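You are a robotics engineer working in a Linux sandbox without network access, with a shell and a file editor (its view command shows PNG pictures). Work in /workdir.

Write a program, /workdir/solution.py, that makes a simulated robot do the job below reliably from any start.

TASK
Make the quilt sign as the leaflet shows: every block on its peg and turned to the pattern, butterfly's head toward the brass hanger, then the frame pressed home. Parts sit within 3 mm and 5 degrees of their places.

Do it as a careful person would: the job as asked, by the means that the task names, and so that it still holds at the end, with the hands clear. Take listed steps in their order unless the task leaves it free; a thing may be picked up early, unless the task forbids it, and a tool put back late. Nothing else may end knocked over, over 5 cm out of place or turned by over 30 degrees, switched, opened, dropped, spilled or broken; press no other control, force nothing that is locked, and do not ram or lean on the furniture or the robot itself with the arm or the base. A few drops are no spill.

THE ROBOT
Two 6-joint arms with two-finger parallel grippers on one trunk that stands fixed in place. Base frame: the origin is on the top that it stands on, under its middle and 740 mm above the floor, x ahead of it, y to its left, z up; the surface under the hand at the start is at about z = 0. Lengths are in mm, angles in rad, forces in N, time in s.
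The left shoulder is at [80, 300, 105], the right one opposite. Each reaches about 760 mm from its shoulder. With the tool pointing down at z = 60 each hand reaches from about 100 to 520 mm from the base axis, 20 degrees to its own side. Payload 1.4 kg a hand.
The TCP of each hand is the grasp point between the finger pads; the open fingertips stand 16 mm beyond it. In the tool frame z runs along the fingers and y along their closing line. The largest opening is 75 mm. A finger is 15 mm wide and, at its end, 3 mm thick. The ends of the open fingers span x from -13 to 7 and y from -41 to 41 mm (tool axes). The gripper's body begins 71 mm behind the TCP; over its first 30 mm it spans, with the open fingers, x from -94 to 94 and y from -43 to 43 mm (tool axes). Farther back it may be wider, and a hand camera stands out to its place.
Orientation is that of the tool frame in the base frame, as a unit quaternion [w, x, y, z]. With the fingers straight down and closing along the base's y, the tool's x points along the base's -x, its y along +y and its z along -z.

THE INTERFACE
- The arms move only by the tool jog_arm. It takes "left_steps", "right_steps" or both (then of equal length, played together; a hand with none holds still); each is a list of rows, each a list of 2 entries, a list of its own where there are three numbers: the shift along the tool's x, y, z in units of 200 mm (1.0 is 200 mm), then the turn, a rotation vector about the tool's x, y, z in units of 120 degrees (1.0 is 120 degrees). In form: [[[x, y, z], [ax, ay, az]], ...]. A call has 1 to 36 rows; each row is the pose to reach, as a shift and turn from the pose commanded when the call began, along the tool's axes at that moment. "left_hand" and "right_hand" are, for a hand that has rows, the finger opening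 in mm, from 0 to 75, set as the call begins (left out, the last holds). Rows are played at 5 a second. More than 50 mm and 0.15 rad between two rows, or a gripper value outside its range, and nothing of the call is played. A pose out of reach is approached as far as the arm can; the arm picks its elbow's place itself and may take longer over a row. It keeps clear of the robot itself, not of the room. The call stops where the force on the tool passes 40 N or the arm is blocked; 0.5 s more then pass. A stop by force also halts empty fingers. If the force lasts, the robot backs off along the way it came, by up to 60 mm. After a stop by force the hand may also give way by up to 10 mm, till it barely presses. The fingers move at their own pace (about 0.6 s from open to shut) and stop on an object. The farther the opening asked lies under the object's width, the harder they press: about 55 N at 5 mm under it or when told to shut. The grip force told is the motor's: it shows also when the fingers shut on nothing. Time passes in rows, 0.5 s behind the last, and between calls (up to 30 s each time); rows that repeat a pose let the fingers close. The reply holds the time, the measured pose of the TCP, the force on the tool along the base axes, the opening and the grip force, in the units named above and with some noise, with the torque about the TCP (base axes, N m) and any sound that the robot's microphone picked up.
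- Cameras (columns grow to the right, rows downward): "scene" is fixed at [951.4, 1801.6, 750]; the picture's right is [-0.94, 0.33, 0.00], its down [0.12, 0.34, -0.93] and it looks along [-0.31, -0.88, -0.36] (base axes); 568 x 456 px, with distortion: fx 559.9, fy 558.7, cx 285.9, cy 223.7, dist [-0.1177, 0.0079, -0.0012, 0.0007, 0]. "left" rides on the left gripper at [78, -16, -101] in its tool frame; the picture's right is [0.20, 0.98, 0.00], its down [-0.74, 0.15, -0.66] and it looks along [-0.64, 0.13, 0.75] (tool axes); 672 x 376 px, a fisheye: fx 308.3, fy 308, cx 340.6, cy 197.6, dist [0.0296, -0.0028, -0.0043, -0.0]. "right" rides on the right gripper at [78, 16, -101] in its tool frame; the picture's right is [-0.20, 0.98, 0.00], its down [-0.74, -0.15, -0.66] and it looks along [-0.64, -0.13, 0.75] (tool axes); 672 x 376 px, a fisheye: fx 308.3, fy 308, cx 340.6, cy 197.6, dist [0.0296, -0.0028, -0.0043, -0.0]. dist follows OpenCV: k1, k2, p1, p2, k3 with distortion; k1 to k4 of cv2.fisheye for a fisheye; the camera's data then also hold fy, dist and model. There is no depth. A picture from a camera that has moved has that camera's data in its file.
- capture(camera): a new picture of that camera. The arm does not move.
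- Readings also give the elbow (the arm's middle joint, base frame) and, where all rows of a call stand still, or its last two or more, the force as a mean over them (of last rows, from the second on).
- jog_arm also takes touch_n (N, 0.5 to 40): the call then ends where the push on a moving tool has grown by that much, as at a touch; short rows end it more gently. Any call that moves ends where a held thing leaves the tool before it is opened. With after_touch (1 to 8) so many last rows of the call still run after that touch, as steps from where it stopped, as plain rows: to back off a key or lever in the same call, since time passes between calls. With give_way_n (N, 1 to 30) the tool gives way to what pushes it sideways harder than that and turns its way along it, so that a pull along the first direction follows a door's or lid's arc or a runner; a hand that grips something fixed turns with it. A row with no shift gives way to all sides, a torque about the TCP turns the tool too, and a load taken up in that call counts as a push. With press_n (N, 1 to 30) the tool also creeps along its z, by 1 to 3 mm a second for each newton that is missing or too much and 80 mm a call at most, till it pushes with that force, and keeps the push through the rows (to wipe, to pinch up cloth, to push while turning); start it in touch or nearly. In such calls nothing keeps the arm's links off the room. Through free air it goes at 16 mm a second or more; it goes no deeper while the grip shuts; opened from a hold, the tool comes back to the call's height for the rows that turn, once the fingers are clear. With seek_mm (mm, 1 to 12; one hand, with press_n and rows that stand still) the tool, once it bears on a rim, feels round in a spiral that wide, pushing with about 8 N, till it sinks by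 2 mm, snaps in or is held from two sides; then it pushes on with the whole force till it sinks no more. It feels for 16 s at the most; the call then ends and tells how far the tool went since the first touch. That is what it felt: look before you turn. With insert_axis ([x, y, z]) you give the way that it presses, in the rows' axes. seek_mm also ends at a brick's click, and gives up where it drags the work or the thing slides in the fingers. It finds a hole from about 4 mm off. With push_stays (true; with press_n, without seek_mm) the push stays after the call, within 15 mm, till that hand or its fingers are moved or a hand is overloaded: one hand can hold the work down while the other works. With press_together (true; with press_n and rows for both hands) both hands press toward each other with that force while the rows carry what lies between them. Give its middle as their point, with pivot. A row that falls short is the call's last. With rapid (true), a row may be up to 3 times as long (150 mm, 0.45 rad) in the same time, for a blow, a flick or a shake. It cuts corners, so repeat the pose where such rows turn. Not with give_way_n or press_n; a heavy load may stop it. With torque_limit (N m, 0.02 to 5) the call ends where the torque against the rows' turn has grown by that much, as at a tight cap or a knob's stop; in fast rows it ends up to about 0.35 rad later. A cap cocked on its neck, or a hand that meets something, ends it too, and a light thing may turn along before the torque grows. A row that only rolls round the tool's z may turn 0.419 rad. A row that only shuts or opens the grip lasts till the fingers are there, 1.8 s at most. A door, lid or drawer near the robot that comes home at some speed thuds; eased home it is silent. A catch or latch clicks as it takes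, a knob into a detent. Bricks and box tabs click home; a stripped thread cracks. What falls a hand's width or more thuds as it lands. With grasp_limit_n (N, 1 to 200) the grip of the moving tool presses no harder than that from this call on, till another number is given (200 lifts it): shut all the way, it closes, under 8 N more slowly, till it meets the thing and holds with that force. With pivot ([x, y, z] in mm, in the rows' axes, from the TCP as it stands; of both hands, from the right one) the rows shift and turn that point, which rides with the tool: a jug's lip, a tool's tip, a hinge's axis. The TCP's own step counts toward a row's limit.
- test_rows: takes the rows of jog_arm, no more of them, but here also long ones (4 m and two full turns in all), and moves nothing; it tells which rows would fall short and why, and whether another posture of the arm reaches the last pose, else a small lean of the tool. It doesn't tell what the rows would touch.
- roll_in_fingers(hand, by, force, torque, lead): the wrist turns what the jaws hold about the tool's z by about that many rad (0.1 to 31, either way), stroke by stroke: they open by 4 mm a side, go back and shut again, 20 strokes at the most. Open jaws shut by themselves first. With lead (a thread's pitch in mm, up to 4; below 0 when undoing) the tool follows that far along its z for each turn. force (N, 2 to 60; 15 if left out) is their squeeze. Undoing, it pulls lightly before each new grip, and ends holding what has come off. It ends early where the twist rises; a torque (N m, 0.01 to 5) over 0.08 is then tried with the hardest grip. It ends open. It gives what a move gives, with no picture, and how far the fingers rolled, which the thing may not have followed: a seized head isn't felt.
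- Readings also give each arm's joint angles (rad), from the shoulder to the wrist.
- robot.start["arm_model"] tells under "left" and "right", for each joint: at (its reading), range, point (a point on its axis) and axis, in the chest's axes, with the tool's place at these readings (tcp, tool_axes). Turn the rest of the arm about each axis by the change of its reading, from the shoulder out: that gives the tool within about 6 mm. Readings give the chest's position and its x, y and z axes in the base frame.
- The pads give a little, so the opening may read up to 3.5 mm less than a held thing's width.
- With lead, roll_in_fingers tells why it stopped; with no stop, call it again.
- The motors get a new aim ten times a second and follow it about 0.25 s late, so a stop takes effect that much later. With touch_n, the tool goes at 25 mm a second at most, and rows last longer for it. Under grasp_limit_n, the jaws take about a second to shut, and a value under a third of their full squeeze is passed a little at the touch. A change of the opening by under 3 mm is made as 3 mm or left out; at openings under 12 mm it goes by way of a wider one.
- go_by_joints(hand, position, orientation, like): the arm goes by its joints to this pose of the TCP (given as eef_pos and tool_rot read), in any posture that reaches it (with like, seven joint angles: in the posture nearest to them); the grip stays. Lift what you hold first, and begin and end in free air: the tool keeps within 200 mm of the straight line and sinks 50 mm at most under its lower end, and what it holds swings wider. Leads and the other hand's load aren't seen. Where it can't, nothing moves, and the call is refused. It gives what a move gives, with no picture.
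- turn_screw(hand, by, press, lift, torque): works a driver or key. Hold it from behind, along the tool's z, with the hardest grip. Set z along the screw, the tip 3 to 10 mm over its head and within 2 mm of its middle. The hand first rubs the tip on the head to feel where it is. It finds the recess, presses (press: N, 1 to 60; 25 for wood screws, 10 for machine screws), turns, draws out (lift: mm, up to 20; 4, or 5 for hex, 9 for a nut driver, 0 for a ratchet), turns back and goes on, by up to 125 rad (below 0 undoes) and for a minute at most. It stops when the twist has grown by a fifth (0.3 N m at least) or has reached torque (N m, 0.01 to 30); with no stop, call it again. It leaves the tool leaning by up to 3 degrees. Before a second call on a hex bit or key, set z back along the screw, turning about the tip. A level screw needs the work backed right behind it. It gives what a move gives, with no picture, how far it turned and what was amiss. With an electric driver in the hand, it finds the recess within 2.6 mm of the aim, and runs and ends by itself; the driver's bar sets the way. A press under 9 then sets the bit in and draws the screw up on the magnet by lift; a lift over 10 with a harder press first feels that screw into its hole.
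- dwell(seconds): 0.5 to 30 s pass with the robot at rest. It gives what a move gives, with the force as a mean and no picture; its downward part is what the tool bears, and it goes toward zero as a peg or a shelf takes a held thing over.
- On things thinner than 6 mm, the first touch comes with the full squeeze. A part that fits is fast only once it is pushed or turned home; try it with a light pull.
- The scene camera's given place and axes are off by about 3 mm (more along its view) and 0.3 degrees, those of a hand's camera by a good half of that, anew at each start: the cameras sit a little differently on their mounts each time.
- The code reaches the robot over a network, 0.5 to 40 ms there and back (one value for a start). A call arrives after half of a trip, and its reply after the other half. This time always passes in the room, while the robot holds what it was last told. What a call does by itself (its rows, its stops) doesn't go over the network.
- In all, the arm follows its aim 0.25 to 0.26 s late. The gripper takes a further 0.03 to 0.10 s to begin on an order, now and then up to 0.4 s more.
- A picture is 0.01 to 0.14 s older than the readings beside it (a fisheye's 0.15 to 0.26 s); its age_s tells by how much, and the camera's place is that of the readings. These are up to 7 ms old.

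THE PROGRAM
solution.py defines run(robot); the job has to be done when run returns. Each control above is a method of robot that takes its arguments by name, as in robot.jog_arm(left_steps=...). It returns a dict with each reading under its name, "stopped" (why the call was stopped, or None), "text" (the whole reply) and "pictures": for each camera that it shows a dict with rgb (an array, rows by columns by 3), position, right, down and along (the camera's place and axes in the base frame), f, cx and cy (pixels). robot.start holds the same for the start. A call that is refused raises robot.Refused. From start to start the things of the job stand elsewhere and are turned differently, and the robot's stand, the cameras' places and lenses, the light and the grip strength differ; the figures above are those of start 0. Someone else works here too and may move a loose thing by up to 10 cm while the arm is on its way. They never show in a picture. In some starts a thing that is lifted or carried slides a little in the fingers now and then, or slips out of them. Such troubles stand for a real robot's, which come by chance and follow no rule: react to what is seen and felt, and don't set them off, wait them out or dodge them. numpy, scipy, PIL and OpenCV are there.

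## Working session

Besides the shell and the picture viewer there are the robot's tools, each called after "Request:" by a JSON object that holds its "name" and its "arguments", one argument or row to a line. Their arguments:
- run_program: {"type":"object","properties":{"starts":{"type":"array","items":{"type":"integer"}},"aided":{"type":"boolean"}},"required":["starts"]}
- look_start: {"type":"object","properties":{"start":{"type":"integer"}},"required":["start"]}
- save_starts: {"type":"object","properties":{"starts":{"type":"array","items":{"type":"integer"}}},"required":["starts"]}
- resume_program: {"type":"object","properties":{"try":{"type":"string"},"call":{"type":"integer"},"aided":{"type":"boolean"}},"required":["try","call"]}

Start 0 reads:
clock: 0.0
left_eef_pos: [392.2, 294.6, 117.7]
left_tool_rot: [-0.016, -0.003, 1.0, -0.005]
left_ft_force: [-0.6, 0.1, 0.9]
left_wrist_torque: [-0.02, -0.03, 0.0]
left_finger_gap: 75.0
left_finger_force: 0.1
left_joint angles: [0.009, 0.438, 0.0, 1.323, 1.412, 1.56, 0.014]
left_elbow: [192.0, 298.9, 344.0]
right_eef_pos: [398.5, -295.1, 121.0]
right_tool_rot: [-0.01, 0.002, 1.0, 0.005]
right_ft_force: [0.3, -0.6, -0.4]
right_wrist_torque: [0.01, -0.02, 0.0]
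right_finger_gap: 75.0
right_finger_force: 0.0
right_joint angles: [0.009, 0.452, 0.0, 1.288, 1.421, 1.56, 0.012]
right_elbow: [195.0, -299.0, 342.2]
chest position: [0.1, -0.1, 104.9]
chest axes: [[1.0, 0.0, 0.0], [0.0, 1.0, 0.0], [0.0, 0.0, 1.0]]
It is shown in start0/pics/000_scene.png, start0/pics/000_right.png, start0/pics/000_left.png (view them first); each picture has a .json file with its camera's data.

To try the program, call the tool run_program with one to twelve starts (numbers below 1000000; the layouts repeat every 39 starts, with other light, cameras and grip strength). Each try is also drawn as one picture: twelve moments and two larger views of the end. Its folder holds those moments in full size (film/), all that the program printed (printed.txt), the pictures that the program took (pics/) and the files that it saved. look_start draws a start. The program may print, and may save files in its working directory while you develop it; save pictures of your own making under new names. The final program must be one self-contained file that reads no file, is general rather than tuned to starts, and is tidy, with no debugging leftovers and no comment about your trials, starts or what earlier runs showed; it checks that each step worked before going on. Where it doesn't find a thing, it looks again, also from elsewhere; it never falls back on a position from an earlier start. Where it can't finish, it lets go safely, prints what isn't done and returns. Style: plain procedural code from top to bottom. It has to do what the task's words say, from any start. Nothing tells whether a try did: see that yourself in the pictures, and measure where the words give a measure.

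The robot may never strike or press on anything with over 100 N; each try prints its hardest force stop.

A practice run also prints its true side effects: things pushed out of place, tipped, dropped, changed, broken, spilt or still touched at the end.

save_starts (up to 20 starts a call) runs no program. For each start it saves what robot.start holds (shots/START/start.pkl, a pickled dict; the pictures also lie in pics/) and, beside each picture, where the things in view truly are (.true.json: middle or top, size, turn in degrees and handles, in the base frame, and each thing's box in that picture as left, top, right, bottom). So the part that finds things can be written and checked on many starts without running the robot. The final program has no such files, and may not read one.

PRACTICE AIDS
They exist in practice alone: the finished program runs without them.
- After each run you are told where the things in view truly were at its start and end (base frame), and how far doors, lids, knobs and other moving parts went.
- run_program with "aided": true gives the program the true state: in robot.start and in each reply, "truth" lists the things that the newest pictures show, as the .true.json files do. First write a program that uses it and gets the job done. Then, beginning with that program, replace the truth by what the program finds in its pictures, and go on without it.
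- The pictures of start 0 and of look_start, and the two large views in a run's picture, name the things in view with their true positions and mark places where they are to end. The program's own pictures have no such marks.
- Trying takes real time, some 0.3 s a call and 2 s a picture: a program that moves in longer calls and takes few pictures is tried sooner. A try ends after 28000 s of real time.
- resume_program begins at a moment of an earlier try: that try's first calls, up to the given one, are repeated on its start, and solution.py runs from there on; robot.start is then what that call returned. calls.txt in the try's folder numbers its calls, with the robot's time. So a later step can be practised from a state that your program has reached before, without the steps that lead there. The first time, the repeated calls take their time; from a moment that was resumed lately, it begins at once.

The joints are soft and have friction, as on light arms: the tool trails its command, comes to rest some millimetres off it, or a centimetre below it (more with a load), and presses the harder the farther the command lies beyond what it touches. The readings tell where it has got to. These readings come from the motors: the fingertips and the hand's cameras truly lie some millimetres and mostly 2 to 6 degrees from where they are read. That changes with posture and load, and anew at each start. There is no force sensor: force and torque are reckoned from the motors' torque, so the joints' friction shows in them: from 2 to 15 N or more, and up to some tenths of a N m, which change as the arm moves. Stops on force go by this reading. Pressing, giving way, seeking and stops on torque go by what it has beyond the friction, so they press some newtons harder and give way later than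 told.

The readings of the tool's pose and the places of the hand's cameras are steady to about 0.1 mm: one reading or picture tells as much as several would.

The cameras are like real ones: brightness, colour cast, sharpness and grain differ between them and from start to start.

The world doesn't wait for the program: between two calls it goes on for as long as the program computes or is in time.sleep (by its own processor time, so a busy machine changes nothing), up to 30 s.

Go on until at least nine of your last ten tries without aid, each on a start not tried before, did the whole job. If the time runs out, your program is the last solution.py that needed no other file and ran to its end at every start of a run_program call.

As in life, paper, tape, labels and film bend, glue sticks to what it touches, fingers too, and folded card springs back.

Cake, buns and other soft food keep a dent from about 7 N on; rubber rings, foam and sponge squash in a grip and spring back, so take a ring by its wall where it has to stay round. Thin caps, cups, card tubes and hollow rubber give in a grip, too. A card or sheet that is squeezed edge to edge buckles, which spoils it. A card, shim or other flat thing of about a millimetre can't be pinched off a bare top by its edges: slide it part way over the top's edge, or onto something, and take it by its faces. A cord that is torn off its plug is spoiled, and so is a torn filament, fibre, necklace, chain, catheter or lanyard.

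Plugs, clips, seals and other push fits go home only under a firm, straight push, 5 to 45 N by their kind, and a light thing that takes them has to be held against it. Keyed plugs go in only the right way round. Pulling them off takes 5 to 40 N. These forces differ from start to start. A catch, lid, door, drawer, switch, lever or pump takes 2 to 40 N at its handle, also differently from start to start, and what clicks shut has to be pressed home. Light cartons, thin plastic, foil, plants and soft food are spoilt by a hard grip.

```bash
cd /workdir; ls -laR . | head -50; cat start0/pics/*.json
```

```text
.:
total 16
drwxr-xr-x  4 agent agent 4096 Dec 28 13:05 .
drwxr-xr-x 22 root  root  4096 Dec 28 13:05 ..
drwxr-xr-x  2 agent agent 4096 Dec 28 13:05 pics
drwxr-xr-x  3 agent agent 4096 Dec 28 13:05 start0

./pics:
total 8
drwxr-xr-x 2 agent agent 4096 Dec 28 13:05 .
drwxr-xr-x 4 agent agent 4096 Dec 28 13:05 ..

./start0:
total 12
drwxr-xr-x 3 agent agent 4096 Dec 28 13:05 .
drwxr-xr-x 4 agent agent 4096 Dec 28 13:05 ..
drwxr-xr-x 2 agent agent 4096 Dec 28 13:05 pics

./start0/pics:
total 1112
drwxr-xr-x 2 agent agent   4096 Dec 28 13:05 .
drwxr-xr-x 3 agent agent   4096 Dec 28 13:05 ..
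-rw-r--r-- 1 agent agent    269 Jan  1  1970 000_left.json
-rw-r--r-- 1 agent agent 323272 Jan  1  1970 000_left.png
-rw-r--r-- 1 agent agent    270 Jan  1  1970 000_right.json
-rw-r--r-- 1 agent agent 378239 Jan  1  1970 000_right.png
-rw-r--r-- 1 agent agent    271 Jan  1  1970 000_scene.json
-rw-r--r-- 1 agent agent 410302 Jan  1  1970 000_scene.png
{"position": [318.0, 279.1, 222.3], "right": [-0.208, 0.9782, -0.0037], "down": [0.7574, 0.1634, 0.6322], "along": [0.619, 0.1287, -0.7748], "f": 308.3, "cx": 340.6, "cy": 197.6, "fy": 308.0, "dist": [0.0296, -0.0028, -0.0043, -0.0], "model": "fisheye", "age_s": 0.168}{"position": [323.6, -279.6, 224.2], "right": [0.2067, 0.9783, 0.0064], "down": [0.749, -0.1625, 0.6423], "along": [0.6294, -0.128, -0.7665], "f": 308.3, "cx": 340.6, "cy": 197.6, "fy": 308.0, "dist": [0.0296, -0.0028, -0.0043, -0.0], "model": "fisheye", "age_s": 0.243}{"position": [951.4, 1801.6, 750.0], "right": [-0.9443, 0.3291, 0.0], "down": [0.1185, 0.3399, -0.933], "along": [-0.3071, -0.881, -0.36], "f": 559.9, "cx": 285.9, "cy": 223.7, "fy": 558.7, "dist": [-0.1177, 0.0079, -0.0012, 0.0007, 0], "model": "radial", "age_s": 0.129}
```

View /workdir/start0/pics/000_scene.png

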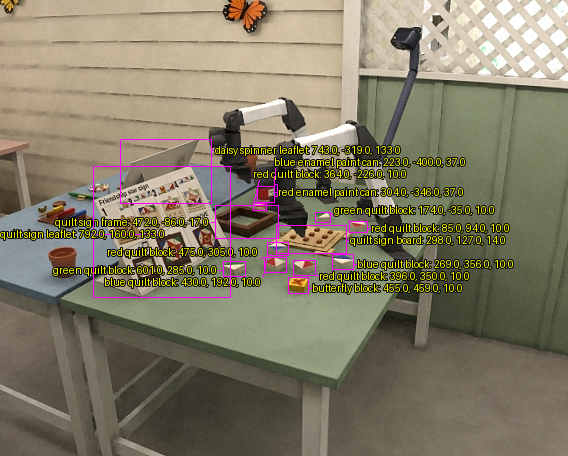

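View /workdir/start0/pics/000_left.png

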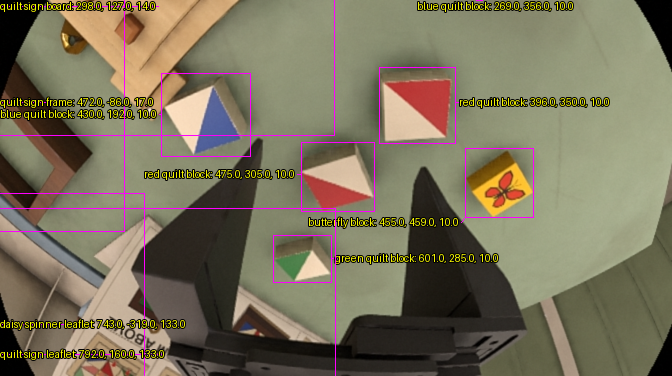

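View /workdir/start0/pics/000_right.png

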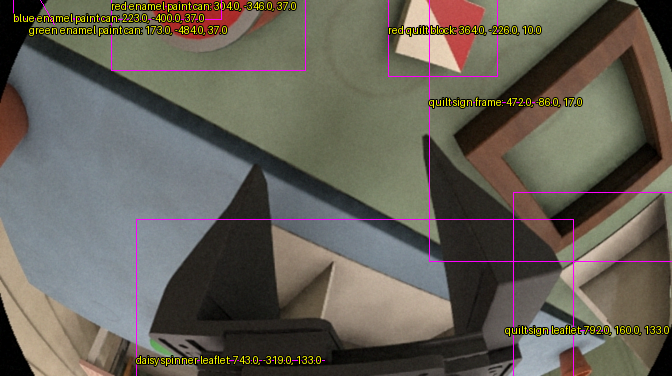

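Request:
{"name": "save_starts", "arguments": {
  "starts": [0,1,2,3,4,5,6,7,8,9,10,11,12,13,14,15,16,17,18,19]
}}

```text
shots/0: start.pkl, pics/000_scene.true.json, pics/000_right.true.json, pics/000_left.true.json
shots/1: start.pkl, pics/000_scene.true.json, pics/000_right.true.json, pics/000_left.true.json
shots/2: start.pkl, pics/000_scene.true.json, pics/000_right.true.json, pics/000_left.true.json
shots/3: start.pkl, pics/000_scene.true.json, pics/000_right.true.json, pics/000_left.true.json
shots/4: start.pkl, pics/000_scene.true.json, pics/000_right.true.json, pics/000_left.true.json
shots/5: start.pkl, pics/000_scene.true.json, pics/000_right.true.json, pics/000_left.true.json
shots/6: start.pkl, pics/000_scene.true.json, pics/000_right.true.json, pics/000_left.true.json
shots/7: start.pkl, pics/000_scene.true.json, pics/000_right.true.json, pics/000_left.true.json
shots/8: start.pkl, pics/000_scene.true.json, pics/000_right.true.json, pics/000_left.true.json
shots/9: start.pkl, pics/000_scene.true.json, pics/000_right.true.json, pics/000_left.true.json
shots/10: start.pkl, pics/000_scene.true.json, pics/000_right.true.json, pics/000_left.true.json
shots/11: start.pkl, pics/000_scene.true.json, pics/000_right.true.json, pics/000_left.true.json
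shots/12: start.pkl, pics/000_scene.true.json, pics/000_right.true.json, pics/000_left.true.json
shots/13: start.pkl, pics/000_scene.true.json, pics/000_right.true.json, pics/000_left.true.json
shots/14: start.pkl, pics/000_scene.true.json, pics/000_right.true.json, pics/000_left.true.json
shots/15: start.pkl, pics/000_scene.true.json, pics/000_right.true.json, pics/000_left.true.json
shots/16: start.pkl, pics/000_scene.true.json, pics/000_right.true.json, pics/000_left.true.json
shots/17: start.pkl, pics/000_scene.true.json, pics/000_right.true.json, pics/000_left.true.json
shots/18: start.pkl, pics/000_scene.true.json, pics/000_right.true.json, pics/000_left.true.json
shots/19: start.pkl, pics/000_scene.true.json, pics/000_right.true.json, pics/000_left.true.json
```

```bash
cd /workdir; nproc; free -g; python3 -V; python3 -c "import cv2,scipy,numpy;print(cv2.__version__,scipy.__version__,numpy.__version__)"; pip list 2>/dev/null | head -60
```

```text
2
               total        used        free      shared  buff/cache   available
Mem:               3           0           3           0           0           3
Swap:              0           0           0
Python 3.13.15
4.12.0 1.16.1 2.3.5
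```

```bash
cd /workdir; ls -R shots/0; cat shots/0/pics/000_scene.true.json; echo; python3 -c "
import pickle
d=pickle.load(open('shots/0/start.pkl','rb'))
for k,v in d.items():
    if k=='pictures':
        for c,p in v.items(): print(c,{a:(b if a!='rgb' else b.shape) for a,b in p.items()})
    else: print(k,':',v)
"
```

```text
shots/0:
pics
start.pkl

shots/0/pics:
000_left.json
000_left.png
000_left.true.json
000_right.json
000_right.png
000_right.true.json
000_scene.json
000_scene.png
000_scene.true.json
{"time_s": 0.0, "things": [{"name": "blue quilt block", "centre": [269.0, 356.0, 10.0], "size": [48.0, 48.0, 20.0], "yaw": -164.0, "tilt": 0, "foot_top_z": [0.0, 20.0], "box": [332, 254, 353, 269]}, {"name": "red quilt block", "centre": [396.0, 350.0, 10.0], "size": [48.0, 48.0, 20.0], "yaw": 106.0, "tilt": 0, "foot_top_z": [0.0, 20.0], "box": [293, 260, 315, 275]}, {"name": "green quilt block", "centre": [601.0, 285.0, 10.0], "size": [48.0, 48.0, 20.0], "yaw": -148.0, "tilt": 0, "foot_top_z": [0.0, 20.0], "box": [223, 261, 245, 276]}, {"name": "red quilt block", "centre": [85.0, 94.0, 10.0], "size": [48.0, 48.0, 20.0], "yaw": -2.0, "tilt": 0, "foot_top_z": [0.0, 20.0], "box": [349, 221, 367, 232]}, {"name": "butterfly block", "centre": [455.0, 459.0, 10.0], "size": [48.0, 48.0, 20.0], "yaw": 55.0, "tilt": 0, "foot_top_z": [0.0, 20.0], "box": [288, 277, 308, 293]}, {"name": "red quilt block", "centre": [364.0, -226.0, 10.0], "size": [48.0, 48.0, 20.0], "yaw": 65.0, "tilt": 0, "foot_top_z": [0.0, 20.0], "box": [253, 203, 266, 210]}, {"name": "green quilt block", "centre": [174.0, -35.0, 10.0], "size": [48.0, 48.0, 20.0], "yaw": -100.0, "tilt": 0, "foot_top_z": [0.0, 20.0], "box": [315, 212, 330, 222]}, {"name": "red quilt block", "centre": [475.0, 305.0, 10.0], "size":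 [48.0, 48.0, 20.0], "yaw": -60.0, "tilt": 0, "foot_top_z": [0.0, 20.0], "box": [264, 257, 286, 272]}, {"name": "blue quilt block", "centre": [430.0, 192.0, 10.0], "size": [48.0, 48.0, 20.0], "yaw": 26.0, "tilt": 0, "foot_top_z": [0.0, 20.0], "box": [267, 242, 288, 255]}, {"name": "quilt sign frame", "centre": [472.0, -86.0, 17.0], "size": [186.0, 186.0, 35.0], "yaw": -142.0, "tilt": 0, "foot_top_z": [0.0, 35.0], "box": [215, 205, 278, 238]}, {"name": "red enamel paint can", "centre": [304.0, -346.0, 37.0], "size": [74.0, 74.0, 74.0], "yaw": -136.0, "tilt": 0, "foot_top_z": [0.0, 74.0], "box": [257, 186, 274, 202]}, {"name": "quilt sign board", "centre": [298.0, 127.0, 14.0], "size": [186.0, 218.0, 28.0], "yaw": -135.0, "tilt": 0, "foot_top_z": [0.0, 28.0], "box": [276, 225, 346, 253]}, {"name": "blue enamel paint can", "centre": [223.0, -400.0, 37.0], "size": [74.0, 74.0, 74.0], "yaw": -148.0, "tilt": 0, "foot_top_z": [0.0, 74.0], "box": [274, 184, 277, 196]}, {"name": "green enamel paint can", "centre": [173.0, -484.0, 37.0], "size": [74.0, 74.0, 74.0], "yaw": -119.0, "tilt": 0, "foot_top_z": [0.0, 74.0]}, {"name": "daisy spinner leaflet", "centre": [743.0, -319.0, 133.0], "size": [420.0, 193.0, 265.0], "yaw": 45.0, "tilt": 0, "foot_top_z": [0.0, 265.0], "box": [120, 139, 211, 203]}, {"name": "quilt sign leaflet", "centre": [792.0, 160.0, 133.0], "size": [420.0, 193.0, 265.0], "yaw": -140.0, "tilt": 0, "foot_top_z": [0.0, 265.0], "box": [93, 166, 230, 297]}]}
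stopped : None
text : clock: 0.0
left_eef_pos: [392.2, 294.6, 117.7]
left_tool_rot: [-0.016, -0.003, 1.0, -0.005]
left_ft_force: [-0.6, 0.1, 0.9]
left_wrist_torque: [-0.02, -0.03, 0.0]
left_finger_gap: 75.0
left_finger_force: 0.1
left_joint angles: [0.009, 0.438, 0.0, 1.323, 1.412, 1.56, 0.014]
left_elbow: [192.0, 298.9, 344.0]
right_eef_pos: [398.5, -295.1, 121.0]
right_tool_rot: [-0.01, 0.002, 1.0, 0.005]
right_ft_force: [0.3, -0.6, -0.4]
right_wrist_torque: [0.01, -0.02, 0.0]
right_finger_gap: 75.0
right_finger_force: 0.0
right_joint angles: [0.009, 0.452, 0.0, 1.288, 1.421, 1.56, 0.012]
right_elbow: [195.0, -299.0, 342.2]
chest position: [0.1, -0.1, 104.9]
chest axes: [[1.0, 0.0, 0.0], [0.0, 1.0, 0.0], [0.0, 0.0, 1.0]]
clock : 0.0
left_eef_pos : [392.2, 294.6, 117.7]
left_tool_rot : [-0.016, -0.003, 1.0, -0.005]
left_ft_force : [-0.6, 0.1, 0.9]
left_wrist_torque : [-0.02, -0.03, 0.0]
left_finger_gap : 75.0
left_finger_force : 0.1
left_joint angles : [0.009, 0.438, 0.0, 1.323, 1.412, 1.56, 0.014]
left_elbow : [192.0, 298.9, 344.0]
right_eef_pos : [398.5, -295.1, 121.0]
right_tool_rot : [-0.01, 0.002, 1.0, 0.005]
right_ft_force : [0.3, -0.6, -0.4]
right_wrist_torque : [0.01, -0.02, 0.0]
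right_finger_gap : 75.0
right_finger_force : 0.0
right_joint angles : [0.009, 0.452, 0.0, 1.288, 1.421, 1.56, 0.012]
right_elbow : [195.0, -299.0, 342.2]
chest position : [0.1, -0.1, 104.9]
chest axes : [[1.0, 0.0, 0.0], [0.0, 1.0, 0.0], [0.0, 0.0, 1.0]]
scene {'position': array([ 951.4, 1801.6,  750. ]), 'right': array([-0.9443,  0.3291,  0.    ]), 'down': array([ 0.1185,  0.3399, -0.933 ]), 'along': array([-0.3071, -0.881 , -0.36  ]), 'f': 559.9, 'cx': 285.9, 'cy': 223.7, 'fy': 558.7, 'dist': array([-0.1177,  0.0079, -0.0012,  0.0007,  0.    ]), 'model': 'radial', 'age_s': 0.129, 'rgb': (456, 568, 3)}
right {'position': array([ 323.6, -279.6,  224.2]), 'right': array([0.2067, 0.9783, 0.0064]), 'down': array([ 0.749 , -0.1625,  0.6423]), 'along': array([ 0.6294, -0.128 , -0.7665]), 'f': 308.3, 'cx': 340.6, 'cy': 197.6, 'fy': 308.0, 'dist': array([ 0.0296, -0.0028, -0.0043, -0.    ]), 'model': 'fisheye', 'age_s': 0.243, 'rgb': (376, 672, 3)}
left {'position': array([318. , 279.1, 222.3]), 'right': array([-0.208 ,  0.9782, -0.0037]), 'down': array([0.7574, 0.1634, 0.6322]), 'along': array([ 0.619 ,  0.1287, -0.7748]), 'f': 308.3, 'cx': 340.6, 'cy': 197.6, 'fy': 308.0, 'dist': array([ 0.0296, -0.0028, -0.0043, -0.    ]), 'model': 'fisheye', 'age_s': 0.168, 'rgb': (376, 672, 3)}
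arm_model : {'left': {'at': [0.00873, 0.43825, 0.0, 1.32348, 1.41162, 1.5598, 0.01344], 'range': [[-2.58309, 3.01942], [-1.53589, 2.05949], [0.0, 0.0], [0.03491, 3.05433], [-1.53589, 1.53589], [0.03491, 3.10669], [-2.05949, 2.05949]], 'point': [[60.0, 300.0, -40.9], [80.0, 299.8, 0.0], [80.0, 299.8, 0.0], [192.0, 298.8, 239.1], [444.0, 296.6, 251.5], [481.1, 296.3, 176.3], [440.5, 296.3, 142.3]], 'axis': [[0.0, 0.0, -1.0], [0.0087, 1.0, 0.0], [0.0, 0.0, 0.0], [0.0087, 1.0, 0.0], [0.0087, 1.0, 0.0], [0.9995, -0.0087, -0.0317], [0.0318, 0.0107, 0.9994]], 'slides': [False, False, False, False, False, False, False], 'tcp': [392.3, 294.7, 12.7], 'tool_axes': [[-0.9995, -0.0047, 0.0319], [-0.0051, 0.9999, -0.0106], [-0.0318, -0.0107, -0.9994]]}, 'right': {'at': [0.00855, 0.45239, 0.0, 1.28753, 1.42, 1.56085, 0.01257], 'range': [[-2.58309, 3.01942], [-1.53589, 2.05949], [0.0, 0.0], [0.03491, 3.05433], [-1.53589, 1.53589], [0.03491, 3.10669], [-2.05949, 2.05949]], 'point': [[60.0, -300.0, -40.9], [80.0, -299.8, 0.0], [80.0, -299.8, 0.0], [195.4, -298.8, 237.5], [447.0, -296.7, 255.4], [485.1, -296.4, 180.7], [445.0, -296.4, 146.1]], 'axis': [[0.0, 0.0, 1.0], [-0.0086, 1.0, 0.0], [0.0, 0.0, 0.0], [-0.0086, 1.0, 0.0], [-0.0086, 1.0, 0.0], [-0.9998, -0.0086, 0.0183], [-0.0184, 0.0098, -0.9998]], 'slides': [False, False, False, False, False, False, False], 'tcp': [398.6, -294.9, 16.0], 'tool_axes': [[-0.9998, 0.004, 0.0184], [0.0042, 0.9999, 0.0098], [-0.0184, 0.0098, -0.9998]]}}
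```

Request:
{"name": "save_starts", "arguments": {
  "starts": [20,21,22,23,24,25,26,27,28,29,30,31,32,33,34,35,36,37,38,39]
}}

```text
shots/20: start.pkl, pics/000_scene.true.json, pics/000_right.true.json, pics/000_left.true.json
shots/21: start.pkl, pics/000_scene.true.json, pics/000_right.true.json, pics/000_left.true.json
shots/22: start.pkl, pics/000_scene.true.json, pics/000_right.true.json, pics/000_left.true.json
shots/23: start.pkl, pics/000_scene.true.json, pics/000_right.true.json, pics/000_left.true.json
shots/24: start.pkl, pics/000_scene.true.json, pics/000_right.true.json, pics/000_left.true.json
shots/25: start.pkl, pics/000_scene.true.json, pics/000_right.true.json, pics/000_left.true.json
shots/26: start.pkl, pics/000_scene.true.json, pics/000_right.true.json, pics/000_left.true.json
shots/27: start.pkl, pics/000_scene.true.json, pics/000_right.true.json, pics/000_left.true.json
shots/28: start.pkl, pics/000_scene.true.json, pics/000_right.true.json, pics/000_left.true.json
shots/29: start.pkl, pics/000_scene.true.json, pics/000_right.true.json, pics/000_left.true.json
shots/30: start.pkl, pics/000_scene.true.json, pics/000_right.true.json, pics/000_left.true.json
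shots/31: start.pkl, pics/000_scene.true.json, pics/000_right.true.json, pics/000_left.true.json
shots/32: start.pkl, pics/000_scene.true.json, pics/000_right.true.json, pics/000_left.true.json
shots/33: start.pkl, pics/000_scene.true.json, pics/000_right.true.json, pics/000_left.true.json
shots/34: start.pkl, pics/000_scene.true.json, pics/000_right.true.json, pics/000_left.true.json
shots/35: start.pkl, pics/000_scene.true.json, pics/000_right.true.json, pics/000_left.true.json
shots/36: start.pkl, pics/000_scene.true.json, pics/000_right.true.json, pics/000_left.true.json
shots/37: start.pkl, pics/000_scene.true.json, pics/000_right.true.json, pics/000_left.true.json
shots/38: start.pkl, pics/000_scene.true.json, pics/000_right.true.json, pics/000_left.true.json
shots/39: start.pkl, pics/000_scene.true.json, pics/000_right.true.json, pics/000_left.true.json
```

```bash
cd /workdir; cat > /workdir/tools_lay.py <<'E'
import json,glob,pickle,numpy as np
for s in range(40):
    T={}
    for c in ['scene','left','right']:
        for t in json.load(open(f'shots/{s}/pics/000_{c}.true.json'))['things']:
            T[(t['name'],tuple(t['centre']))]=t
    d=pickle.load(open(f'shots/{s}/start.pkl','rb'))
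    print('==',s,'cam',d['pictures']['scene']['position'],d['pictures']['scene']['rgb'].shape,round(d['pictures']['scene']['f']),d['left_eef_pos'],d['right_eef_pos'],d['chest position'])
    print('   ',' | '.join(f"{k[0].replace('quilt ','').replace(' block','').replace('enamel paint ','')} {int(t['centre'][0])},{int(t['centre'][1])},{int(t['centre'][2])} {int(t['yaw'])}" for k,t in sorted(T.items())))
E
python3 tools_lay.py
```

```text
== 0 cam [ 951.4 1801.6  750. ] (456, 568, 3) 560 [392.2, 294.6, 117.7] [398.5, -295.1, 121.0] [0.1, -0.1, 104.9]
    blue can 223,-400,37 -148 | blue 269,356,10 -164 | blue 430,192,10 26 | butterfly 455,459,10 55 | daisy spinner leaflet 743,-319,133 45 | green can 173,-484,37 -119 | green 174,-35,10 -100 | green 601,285,10 -148 | sign board 298,127,14 -135 | sign frame 472,-86,17 -142 | sign leaflet 792,160,133 -140 | red can 304,-346,37 -136 | red 85,94,10 -2 | red 364,-226,10 65 | red 396,350,10 106 | red 475,305,10 -60
== 1 cam [ 652.2 1076.9  535.7] (456, 568, 3) 421 [394.6, 294.8, 120.0] [397.6, -294.3, 121.0] [0.0, 0.1, 104.9]
    blue can 223,-400,37 -148 | blue 391,281,10 176 | blue 599,347,10 69 | butterfly 340,428,10 -49 | daisy spinner leaflet 743,-319,133 45 | green can 173,-484,37 -119 | green 154,-82,10 157 | green 515,440,10 58 | sign board 298,127,14 -135 | sign frame 545,-61,17 131 | sign leaflet 784,164,133 -135 | red can 304,-346,37 -136 | red 82,69,10 32 | red 257,352,10 -2 | red 313,-209,10 -149 | red 486,204,10 -122
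== 2 cam [1026.2  991.3  402.2] (456, 568, 3) 482 [398.0, 295.1, 115.7] [397.9, -295.3, 120.8] [0.0, 0.1, 105.1]
    blue can 223,-400,37 -148 | blue 288,345,10 24 | blue 588,220,10 94 | butterfly 507,391,10 135 | daisy spinner leaflet 743,-319,133 45 | green can 173,-484,37 -119 | green 298,-170,10 33 | green 406,344,10 -119 | sign board 298,127,14 -135 | sign frame 468,-46,17 -29 | sign leaflet 804,183,133 -139 | red can 304,-346,37 -136 | red 99,116,10 38 | red 211,-84,10 -108 | red 434,235,10 81 | red 516,169,10 94
== 3 cam [ 447.4 1271.6  548.3] (456, 568, 3) 460 [398.8, 294.7, 115.3] [398.1, -294.4, 120.4] [0.0, -0.1, 104.9]
    blue can 293,-329,37 -148 | blue 467,422,10 36 | blue 636,285,10 -116 | butterfly 327,465,10 10 | clay pot 368,-622,55 45 | daisy spinner leaflet 814,-248,133 45 | green can 244,-414,37 -119 | green 238,-97,10 151 | green 292,385,10 131 | sign board 368,197,14 -135 | sign frame 537,-21,17 36 | red can 375,-276,37 -136 | red 213,98,10 26 | red 308,-50,10 172 | red 486,559,10 -34 | red 513,273,10 -9
== 4 cam [-351.6 -654.1  540.3] (456, 568, 3) 448 [398.3, 294.6, 115.5] [397.6, -294.6, 120.6] [0.1, -0.0, 105.1]
    blue can 640,-525,37 -103 | blue 228,185,10 -131 | blue 278,269,10 -86 | butterfly 321,137,10 131 | green can 665,-620,37 -74 | green 157,89,10 56 | green 632,-244,10 -8 | sign board 321,-100,14 -90 | sign frame 570,-59,17 -9 | sign leaflet 606,306,133 -93 | red can 660,-430,37 -91 | red 237,58,10 -175 | red 287,-432,10 -62 | red 397,37,10 -91 | red 584,-342,10 56
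== 5 cam [-321.8 1516.   477.4] (456, 568, 3) 560 [399.7, 294.4, 113.4] [398.6, -295.1, 120.4] [0.0, 0.1, 104.8]
    blue can 640,-525,37 -103 | blue 250,57,10 -86 | blue 340,72,10 77 | butterfly 261,202,10 -88 | green can 665,-620,37 -74 | green 296,-332,10 -36 | green 393,291,10 -89 | sign board 321,-100,14 -90 | sign frame 593,-98,17 -22 | sign leaflet 657,273,133 -90 | red can 660,-430,37 -91 | red 54,105,10 74 | red 373,-239,10 -166 | red 490,133,10 -25 | red 504,-385,10 133
== 6 cam [-551.9  934.6  659.4] (456, 568, 3) 560 [398.2, 294.3, 116.6] [398.3, -295.1, 121.0] [0.1, 0.0, 104.9]
    blue can 640,-425,37 -103 | blue 461,245,10 55 | blue 473,144,10 78 | green can 665,-520,37 -74 | green 389,152,10 -59 | green 409,-189,10 15 | sign board 321,0,14 -90 | sign frame 608,-39,17 -1 | sign leaflet 647,368,133 -91 | red can 660,-330,37 -91 | red 127,115,10 -41 | red 307,-199,10 -88 | red 332,339,10 -54 | red 355,-379,10 20
== 7 cam [ 962.  1124.1  443.9] (456, 568, 3) 418 [188.6, 631.3, 112.7] [397.4, -294.5, 120.6] [-0.1, 0.1, 105.1]
    blue can 293,-329,37 -148 | blue 492,293,10 136 | blue 505,526,10 107 | butterfly 252,354,10 -30 | clay pot 368,-622,55 45 | daisy spinner leaflet 814,-248,133 45 | green can 244,-414,37 -119 | green 335,-175,10 6 | green 434,588,10 4 | sign frame 481,-43,17 146 | red can 375,-276,37 -136 | red 255,-53,10 -149 | red 287,51,10 98 | red 565,235,10 17 | red 676,316,10 -179
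== 8 cam [-267.  1134.3  446.7] (456, 568, 3) 536 [396.7, 294.8, 114.1] [399.2, -294.8, 119.4] [-0.0, 0.1, 104.9]
    blue can 640,-575,37 -103 | blue 430,197,10 70 | blue 463,92,10 164 | butterfly 82,-55,10 87 | green 166,197,10 99 | green 370,-476,10 -74 | sign board 321,-150,14 -90 | sign frame 608,-159,17 -3 | sign leaflet 659,227,133 -88 | red can 660,-480,37 -91 | red 296,69,10 -59 | red 341,-373,10 122 | red 407,-10,10 93 | red 611,-348,10 67
== 9 cam [-182.8 1209.3  393.1] (456, 568, 3) 560 [396.8, 294.4, 112.3] [399.1, -293.9, 119.6] [-0.1, -0.0, 105.0]
    blue can 640,-525,37 -103 | blue 158,207,10 39 | blue 261,229,10 -159 | butterfly 263,140,10 159 | green can 665,-620,37 -74 | green 236,47,10 106 | green 494,-219,10 0 | sign board 321,-100,14 -90 | sign frame 559,-53,17 -85 | sign leaflet 638,295,133 -84 | red can 660,-430,37 -91 | red 322,-256,10 168 | red 462,119,10 41 | red 474,209,10 69 | red 479,-391,10 -115
== 10 cam [-256.2 1839.1  597.5] (456, 568, 3) 560 [397.4, 295.0, 115.5] [398.0, -294.2, 121.2] [0.0, 0.2, 105.1]
    blue can 640,-225,37 -103 | blue 376,469,10 9 | blue 428,539,10 -97 | butterfly 254,527,10 53 | green can 665,-320,37 -74 | green 241,374,10 80 | green 439,-75,10 -47 | sign board 321,200,14 -90 | sign frame 574,202,17 82 | sign leaflet 650,578,133 -92 | red can 660,-130,37 -91 | red 214,35,10 -133 | red 251,-110,10 -180 | red 417,347,10 33
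== 11 cam [-323.8  977.8  628.7] (456, 568, 3) 560 [398.6, 294.8, 116.5] [397.8, -295.2, 121.1] [-0.2, 0.1, 105.1]
    blue can 640,-525,37 -103 | blue 364,196,10 -128 | blue 398,44,10 1 | butterfly 268,117,10 -115 | green can 665,-620,37 -74 | green 256,295,10 -22 | green 428,-465,10 -16 | sign board 321,-100,14 -90 | sign frame 648,-164,17 85 | sign leaflet 656,238,133 -93 | red can 660,-430,37 -91 | red 97,76,10 -169 | red 246,191,10 92 | red 454,-351,10 -68 | red 493,-228,10 -117
== 12 cam [-182.6 1267.6  440.9] (456, 568, 3) 560 [398.8, 294.6, 126.2] [397.3, -294.7, 125.2] [0.1, 0.0, 105.0]
    blue can 640,-475,37 -103 | blue 295,160,10 177 | blue 354,254,10 -19 | butterfly 228,222,10 -86 | green can 665,-570,37 -74 | green 255,308,10 -89 | green 602,-279,10 -126 | sign board 321,-50,14 -90 | sign frame 566,-51,17 68 | sign leaflet 645,374,133 -84 | red can 660,-380,37 -91 | red 190,125,10 -66 | red 316,-293,10 -40 | red 407,-318,10 56 | red 451,202,10 -48
== 13 cam [-944.1 1631.4  899.5] (456, 568, 3) 560 [398.3, 295.3, 116.1] [398.5, -295.5, 120.8] [0.2, -0.1, 104.9]
    blue can 640,-475,37 -103 | blue 368,347,10 60 | blue 532,-23,10 50 | butterfly 341,87,10 1 | green can 665,-570,37 -74 | green 348,235,10 -32 | green 457,-322,10 -98 | sign board 321,-50,14 -90 | sign frame 622,-206,17 -179 | sign leaflet 637,279,133 -90 | red can 660,-380,37 -91 | red 132,149,10 -12 | red 349,-272,10 -169 | red 430,-210,10 -61 | red 477,90,10 -1
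== 14 cam [-225.  -649.9  462.9] (456, 568, 3) 560 [396.6, 295.0, 122.8] [395.3, -296.0, 127.5] [0.1, 0.0, 105.0]
    blue 462,171,10 133 | blue 475,0,10 170 | butterfly 326,56,10 44 | green can 665,-620,37 -74 | green 204,124,10 48 | green 476,-125,10 5 | sign board 321,-100,14 -90 | sign frame 651,-79,17 27 | sign leaflet 621,317,133 -89 | red can 660,-430,37 -91 | red 153,27,10 159 | red 313,135,10 -105 | red 376,-347,10 -89 | red 390,-272,10 174
== 15 cam [-332.4 -723.6  421.8] (456, 568, 3) 446 [398.0, 294.7, 104.3] [397.9, -294.7, 120.3] [-0.0, -0.1, 104.9]
    blue can 640,-525,37 -103 | blue 390,103,10 177 | blue 493,32,10 53 | butterfly 249,132,10 -105 | green can 665,-620,37 -74 | green 141,-9,10 -7 | green 387,-363,10 -87 | sign board 321,-100,14 -90 | sign frame 583,-181,17 -96 | sign leaflet 627,311,133 -85 | red can 660,-430,37 -91 | red 34,139,10 -21 | red 258,41,10 167 | red 369,-249,10 171 | red 537,-397,10 -174
== 16 cam [-279.1 -715.1  440.9] (456, 568, 3) 407 [395.7, 295.3, 108.8] [399.9, -295.2, 126.8] [-0.0, 0.1, 105.1]
    blue can 640,-525,37 -103 | blue 111,-33,10 18 | blue 194,245,10 176 | butterfly 382,148,10 -49 | green can 665,-620,37 -74 | green 300,223,10 83 | green 456,-308,10 -7 | sign board 321,-100,14 -90 | sign frame 602,-31,17 -49 | sign leaflet 589,365,133 -90 | red can 660,-430,37 -91 | red 143,79,10 91 | red 290,72,10 46 | red 367,-427,10 -123 | red 553,-405,10 -68
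== 17 cam [ 947.7 1222.   393.7] (456, 568, 3) 500 [189.7, 630.6, 110.4] [399.6, -294.8, 120.1] [-0.2, -0.0, 105.0]
    blue can 293,-329,37 -148 | blue 286,380,10 82 | blue 577,305,10 37 | butterfly 482,329,10 -101 | clay pot 368,-622,55 45 | daisy spinner leaflet 814,-248,133 45 | green can 244,-414,37 -119 | green 180,73,10 -172 | green 497,470,10 -26 | sign frame 591,2,17 -52 | red can 375,-276,37 -136 | red 256,-88,10 -22 | red 323,-22,10 166 | red 355,433,10 149 | red 619,519,10 67
== 18 cam [ 577.  1195.2  428.9] (456, 568, 3) 484 [397.8, 295.2, 115.7] [398.7, -295.3, 121.2] [0.1, -0.1, 105.0]
    blue can 223,-400,37 -148 | blue 512,266,10 -66 | blue 612,32,10 -145 | butterfly 379,416,10 -81 | daisy spinner leaflet 743,-319,133 45 | green can 173,-484,37 -119 | green 240,-5,10 -45 | green 454,215,10 33 | sign board 298,127,14 -135 | sign frame 424,-151,17 -73 | sign leaflet 781,266,133 -127 | red can 304,-346,37 -136 | red 125,10,10 31 | red 144,-84,10 26 | red 418,320,10 61 | red 489,73,10 167
== 19 cam [-108.1  910.7  351.2] (456, 568, 3) 441 [397.2, 295.2, 109.4] [399.1, -294.9, 120.2] [0.1, -0.0, 105.0]
    blue can 590,-375,37 -103 | blue 289,223,10 106 | blue 446,94,10 -66 | butterfly 267,354,10 156 | green can 615,-470,37 -74 | green 254,-99,10 -24 | green 398,349,10 168 | sign board 271,50,14 -90 | sign frame 608,52,17 -92 | sign leaflet 582,404,133 -86 | red can 610,-280,37 -91 | red -1,124,10 38 | red 178,282,10 167 | red 370,-116,10 -12 | red 454,-13,10 -68
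== 20 cam [-466.6  670.4  530.1] (456, 568, 3) 406 [398.5, 294.6, 115.2] [397.9, -294.3, 120.8] [0.2, 0.0, 105.0]
    blue can 590,-425,37 -103 | blue 91,-56,10 116 | blue 363,323,10 148 | butterfly 240,211,10 -67 | green can 615,-520,37 -74 | green 378,229,10 -9 | green 455,-225,10 114 | sign board 271,0,14 -90 | sign frame 598,-51,17 173 | sign leaflet 574,408,133 -82 | red can 610,-330,37 -91 | red 274,375,10 148 | red 278,-140,10 13 | red 428,-89,10 13 | red 517,109,10 -24
== 21 cam [ 504.  1228.3  329.1] (456, 568, 3) 431 [395.8, 295.0, 117.1] [396.2, -295.0, 122.3] [-0.0, 0.2, 105.0]
    blue can 223,-400,37 -148 | blue 218,-14,10 -177 | blue 458,262,10 63 | butterfly 451,445,10 -76 | clay pot 297,-693,55 45 | daisy spinner leaflet 743,-319,133 45 | green can 173,-484,37 -119 | green 121,112,10 50 | green 285,393,10 -36 | sign board 298,127,14 -135 | sign frame 487,-17,17 -146 | red can 304,-346,37 -136 | red 188,-123,10 81 | red 268,-212,10 98 | red 548,235,10 159 | red 592,307,10 59
== 22 cam [-87.8 -19.1 638. ] (456, 568, 3) 323 [398.2, 294.9, 115.6] [398.3, -294.7, 120.7] [-0.1, 0.1, 104.9]
    blue can 640,-525,37 -103 | blue 346,46,10 -162 | blue 426,177,10 141 | butterfly 342,231,10 166 | green can 665,-620,37 -74 | green 245,136,10 -163 | green 285,-373,10 -16 | sign board 321,-100,14 -90 | sign frame 585,-240,17 146 | sign leaflet 641,230,133 -88 | red can 660,-430,37 -91 | red 164,94,10 -80 | red 393,-274,10 114 | red 487,96,10 -18 | red 508,-417,10 -151
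== 23 cam [871.9 931.1 570.3] (456, 568, 3) 394 [189.7, 628.4, 113.2] [398.9, -294.3, 120.1] [-0.0, -0.2, 105.1]
    blue can 223,-400,37 -148 | blue 210,456,10 84 | blue 536,198,10 131 | butterfly 342,400,10 105 | clay pot 297,-693,55 45 | daisy spinner leaflet 743,-319,133 45 | green can 173,-484,37 -119 | green 84,-144,10 -4 | green 567,299,10 -169 | sign frame 486,-102,17 -59 | red can 304,-346,37 -136 | red 114,31,10 95 | red 190,-190,10 -126 | red 423,215,10 -173 | red 537,431,10 -173
== 24 cam [ 569.2 1370.9  441.5] (456, 568, 3) 428 [398.0, 294.5, 116.1] [398.5, -294.6, 120.8] [-0.1, 0.1, 105.0]
    blue can 223,-329,37 -148 | blue 306,389,10 -54 | blue 447,266,10 96 | butterfly 463,371,10 83 | clay pot 297,-622,55 45 | daisy spinner leaflet 743,-248,133 45 | green can 173,-414,37 -119 | green 207,461,10 -172 | green 288,-134,10 -105 | sign board 298,197,14 -135 | sign frame 488,-82,17 -122 | red can 304,-276,37 -136 | red 236,-53,10 51 | red 266,530,10 59 | red 457,134,10 -14 | red 504,489,10 156
== 25 cam [-486.5   -7.3  435.3] (456, 568, 3) 425 [392.2, 294.6, 116.9] [398.5, -294.4, 120.6] [0.2, 0.1, 104.9]
    blue can 223,-400,37 -148 | blue 452,272,10 131 | blue 543,186,10 76 | butterfly 365,261,10 147 | daisy spinner leaflet 743,-319,133 45 | green can 173,-484,37 -119 | green 302,-198,10 51 | green 404,360,10 -81 | sign board 298,127,14 -135 | sign frame 494,-44,17 76 | sign leaflet 795,171,133 -136 | red can 304,-346,37 -136 | red 102,121,10 132 | red 138,-85,10 -116 | red 288,367,10 144 | red 537,422,10 -30
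== 26 cam [ -12.8 1251.3  455.9] (456, 568, 3) 560 [397.1, 294.7, 115.6] [398.3, -294.5, 121.1] [0.0, -0.0, 105.0]
    blue can 640,-525,37 -103 | blue 129,121,10 28 | blue 432,154,10 -76 | butterfly 434,62,10 -61 | green can 665,-620,37 -74 | green 335,-335,10 -19 | green 350,42,10 -165 | sign board 321,-100,14 -90 | sign frame 575,-86,17 -93 | sign leaflet 633,267,133 -90 | red can 660,-430,37 -91 | red 152,15,10 -126 | red 222,120,10 -138 | red 340,-254,10 55 | red 531,-296,10 -98
== 27 cam [ 439.9 1173.8  412.2] (456, 568, 3) 426 [397.9, 294.7, 115.9] [398.5, -294.4, 120.8] [-0.2, 0.1, 105.1]
    blue can 223,-400,37 -148 | blue 467,230,10 134 | blue 552,202,10 42 | butterfly 517,312,10 -126 | daisy spinner leaflet 743,-319,133 45 | green can 173,-484,37 -119 | green 60,-121,10 127 | green 379,488,10 -15 | sign board 298,127,14 -135 | sign frame 489,-59,17 -61 | sign leaflet 814,223,133 -129 | red can 304,-346,37 -136 | red 207,6,10 -46 | red 255,-147,10 -4 | red 356,280,10 168 | red 429,417,10 171
== 28 cam [ 891.4 1090.1  338.8] (456, 568, 3) 461 [396.5, 294.5, 115.3] [397.5, -295.0, 120.6] [0.1, 0.1, 104.9]
    blue can 223,-329,37 -148 | blue 341,370,10 75 | blue 453,327,10 -143 | butterfly 572,263,10 -90 | clay pot 297,-622,55 45 | daisy spinner leaflet 743,-248,133 45 | green can 173,-414,37 -119 | green 380,-128,10 167 | green 431,453,10 -165 | sign board 298,197,14 -135 | sign frame 499,37,17 -125 | red can 304,-276,37 -136 | red 39,100,10 106 | red 103,-44,10 -44 | red 288,443,10 -22 | red 561,454,10 76
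== 29 cam [ 208.7 1032.9  418.8] (456, 568, 3) 449 [399.3, 294.3, 120.0] [399.1, -295.4, 120.5] [0.0, -0.0, 105.0]
    blue can 640,-325,37 -103 | blue 359,340,10 -82 | blue 459,262,10 165 | butterfly 465,378,10 -14 | green can 665,-420,37 -74 | green 296,466,10 -171 | green 475,-162,10 -169 | sign board 321,100,14 -90 | sign frame 639,90,17 -80 | sign leaflet 644,438,133 -90 | red can 660,-230,37 -91 | red 146,135,10 -180 | red 159,-26,10 19 | red 191,370,10 -102 | red 328,-106,10 32
== 30 cam [ 61.3 947.2 316.8] (456, 568, 3) 464 [397.4, 294.5, 115.5] [399.1, -294.3, 120.7] [0.1, 0.1, 104.8]
    blue can 640,-425,37 -103 | blue 241,193,10 5 | blue 330,140,10 -86 | butterfly 350,363,10 -54 | green can 665,-520,37 -74 | green 417,-162,10 -76 | green 427,170,10 115 | sign board 321,0,14 -90 | sign frame 600,-4,17 -22 | sign leaflet 642,374,133 -89 | red can 660,-330,37 -91 | red 255,328,10 42 | red 266,-156,10 141 | red 442,251,10 60 | red 443,-264,10 59
== 31 cam [ 962.2 1615.2  850.7] (456, 568, 3) 560 [399.0, 294.1, 121.1] [398.7, -294.7, 120.9] [0.1, -0.0, 104.9]
    blue can 223,-400,37 -148 | blue 390,265,10 -86 | blue 460,177,10 114 | butterfly 602,207,10 65 | daisy spinner leaflet 743,-319,133 45 | green can 173,-484,37 -119 | green 93,-136,10 -15 | green 502,311,10 -53 | sign board 298,127,14 -135 | sign frame 462,-61,17 42 | sign leaflet 796,157,133 -138 | red can 304,-346,37 -136 | red 119,50,10 173 | red 244,-108,10 -38 | red 250,325,10 158 | red 359,-217,10 103
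== 32 cam [  46.6  -13.  1027.9] (456, 568, 3) 461 [399.9, 294.8, 114.3] [397.7, -294.9, 121.6] [-0.0, 0.2, 104.9]
    blue can 640,-425,37 -103 | blue 264,-161,10 -157 | blue 279,254,10 142 | butterfly 470,262,10 -4 | green can 665,-520,37 -74 | green 402,209,10 -3 | green 472,-150,10 -113 | sign board 321,0,14 -90 | sign frame 634,-68,17 179 | sign leaflet 636,287,133 -93 | red can 660,-330,37 -91 | red 173,245,10 166 | red 176,340,10 -98 | red 390,-239,10 -139 | red 538,-280,10 37
== 33 cam [ 900.  1522.   486.3] (456, 568, 3) 559 [190.7, 627.6, 108.9] [397.6, -295.1, 125.7] [-0.2, -0.0, 105.0]
    blue can 293,-329,37 -148 | blue 348,-35,10 81 | blue 541,470,10 -54 | butterfly 333,479,10 -37 | clay pot 368,-622,55 45 | daisy spinner leaflet 814,-248,133 45 | green can 244,-414,37 -119 | green 147,130,10 168 | green 493,563,10 89 | sign board 368,197,14 -135 | sign frame 595,-43,17 132 | red can 375,-276,37 -136 | red 176,-184,10 99 | red 274,-77,10 140 | red 451,55,10 99 | red 543,284,10 -116
== 34 cam [ 441.4 1069.7  456.5] (456, 568, 3) 405 [392.9, 294.6, 116.7] [398.3, -294.5, 121.2] [0.1, -0.0, 105.1]
    blue can 223,-400,37 -148 | blue 304,353,10 140 | blue 531,178,10 -146 | butterfly 603,354,10 150 | daisy spinner leaflet 743,-319,133 45 | green can 173,-484,37 -119 | green 88,110,10 180 | green 463,339,10 141 | sign board 298,127,14 -135 | sign frame 378,-181,17 133 | sign leaflet 756,107,133 -135 | red can 304,-346,37 -136 | red 129,-59,10 -139 | red 151,-252,10 -28 | red 348,275,10 -121 | red 440,250,10 174
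== 35 cam [ 829.4 1387.5  661.5] (456, 568, 3) 560 [396.5, 294.5, 115.4] [398.1, -294.9, 120.8] [0.1, -0.1, 105.0]
    blue can 223,-400,37 -148 | blue 326,352,10 -163 | blue 428,311,10 -40 | butterfly 377,438,10 93 | daisy spinner leaflet 743,-319,133 45 | green can 173,-484,37 -119 | green 168,39,10 106 | green 539,394,10 -163 | sign board 298,127,14 -135 | sign frame 465,-89,17 -157 | sign leaflet 781,143,133 -140 | red can 304,-346,37 -136 | red 202,-47,10 15 | red 228,321,10 156 | red 250,-113,10 -18 | red 568,190,10 89
== 36 cam [ 605.9 2296.1 1011.7] (456, 568, 3) 560 [400.1, 294.2, 112.0] [399.4, -294.6, 119.9] [-0.1, 0.2, 105.1]
    blue can 223,-400,37 -148 | blue 272,419,10 41 | blue 427,235,10 -101 | butterfly 562,324,10 93 | daisy spinner leaflet 743,-319,133 45 | green can 173,-484,37 -119 | green 244,309,10 -18 | green 259,-188,10 -53 | sign board 298,127,14 -135 | sign frame 491,-97,17 132 | sign leaflet 764,160,133 -137 | red can 304,-346,37 -136 | red 113,16,10 -106 | red 260,-74,10 -71 | red 331,344,10 29 | red 533,149,10 5
== 37 cam [-190.3 1090.8  493. ] (456, 568, 3) 560 [397.0, 294.6, 115.2] [399.1, -295.3, 120.5] [-0.1, 0.2, 105.0]
    blue can 640,-575,37 -103 | blue 371,200,10 -81 | blue 435,-2,10 88 | butterfly 386,85,10 159 | green 221,161,10 97 | green 338,-459,10 -93 | sign board 321,-150,14 -90 | sign frame 618,-133,17 60 | sign leaflet 632,236,133 -82 | red can 660,-480,37 -91 | red 222,-386,10 -121 | red 243,17,10 -149 | red 304,104,10 5 | red 403,-299,10 124
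== 38 cam [ 667.  1246.7  544.6] (456, 568, 3) 447 [398.1, 294.4, 115.2] [397.8, -294.7, 120.2] [0.1, 0.0, 104.9]
    blue can 223,-329,37 -148 | blue 510,221,10 41 | blue 518,330,10 107 | butterfly 399,554,10 119 | clay pot 297,-622,55 45 | daisy spinner leaflet 743,-248,133 45 | green can 173,-414,37 -119 | green 251,-169,10 -88 | green 500,454,10 48 | sign board 298,197,14 -135 | sign frame 504,-36,17 -49 | red can 304,-276,37 -136 | red 205,71,10 -48 | red 213,438,10 -27 | red 236,0,10 -113 | red 388,373,10 -49
== 39 cam [ 717.5 1932.9  510.7] (456, 568, 3) 560 [392.2, 294.6, 117.8] [398.4, -294.9, 121.1] [0.2, 0.2, 105.2]
    blue can 223,-400,37 -148 | blue 269,356,10 -164 | blue 430,192,10 26 | butterfly 455,459,10 55 | daisy spinner leaflet 743,-319,133 45 | green can 173,-484,37 -119 | green 174,-35,10 -100 | green 601,285,10 -148 | sign board 298,127,14 -135 | sign frame 472,-86,17 -142 | sign leaflet 792,160,133 -140 | red can 304,-346,37 -136 | red 85,94,10 -2 | red 364,-226,10 65 | red 396,350,10 106 | red 475,305,10 -60
```

```bash
cd /workdir; mkdir -p v; cat > /workdir/tools_m.py <<'E'
import cv2,numpy as np,sys
ims=[cv2.imread(f'shots/{s}/pics/000_scene.png') for s in range(40)]
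for k in range(5):
    sub=ims[k*9:(k+1)*9]
    for i,im in enumerate(sub): cv2.putText(im,str(k*9+i),(5,30),0,1,(0,0,255),2)
    while len(sub)<9: sub.append(np.zeros_like(ims[0]))
    cv2.imwrite(f'v/m{k}.png',np.vstack([np.hstack(sub[r*3:r*3+3]) for r in range(3)]))
E
python3 tools_m.py
```

```text
(no output)
```

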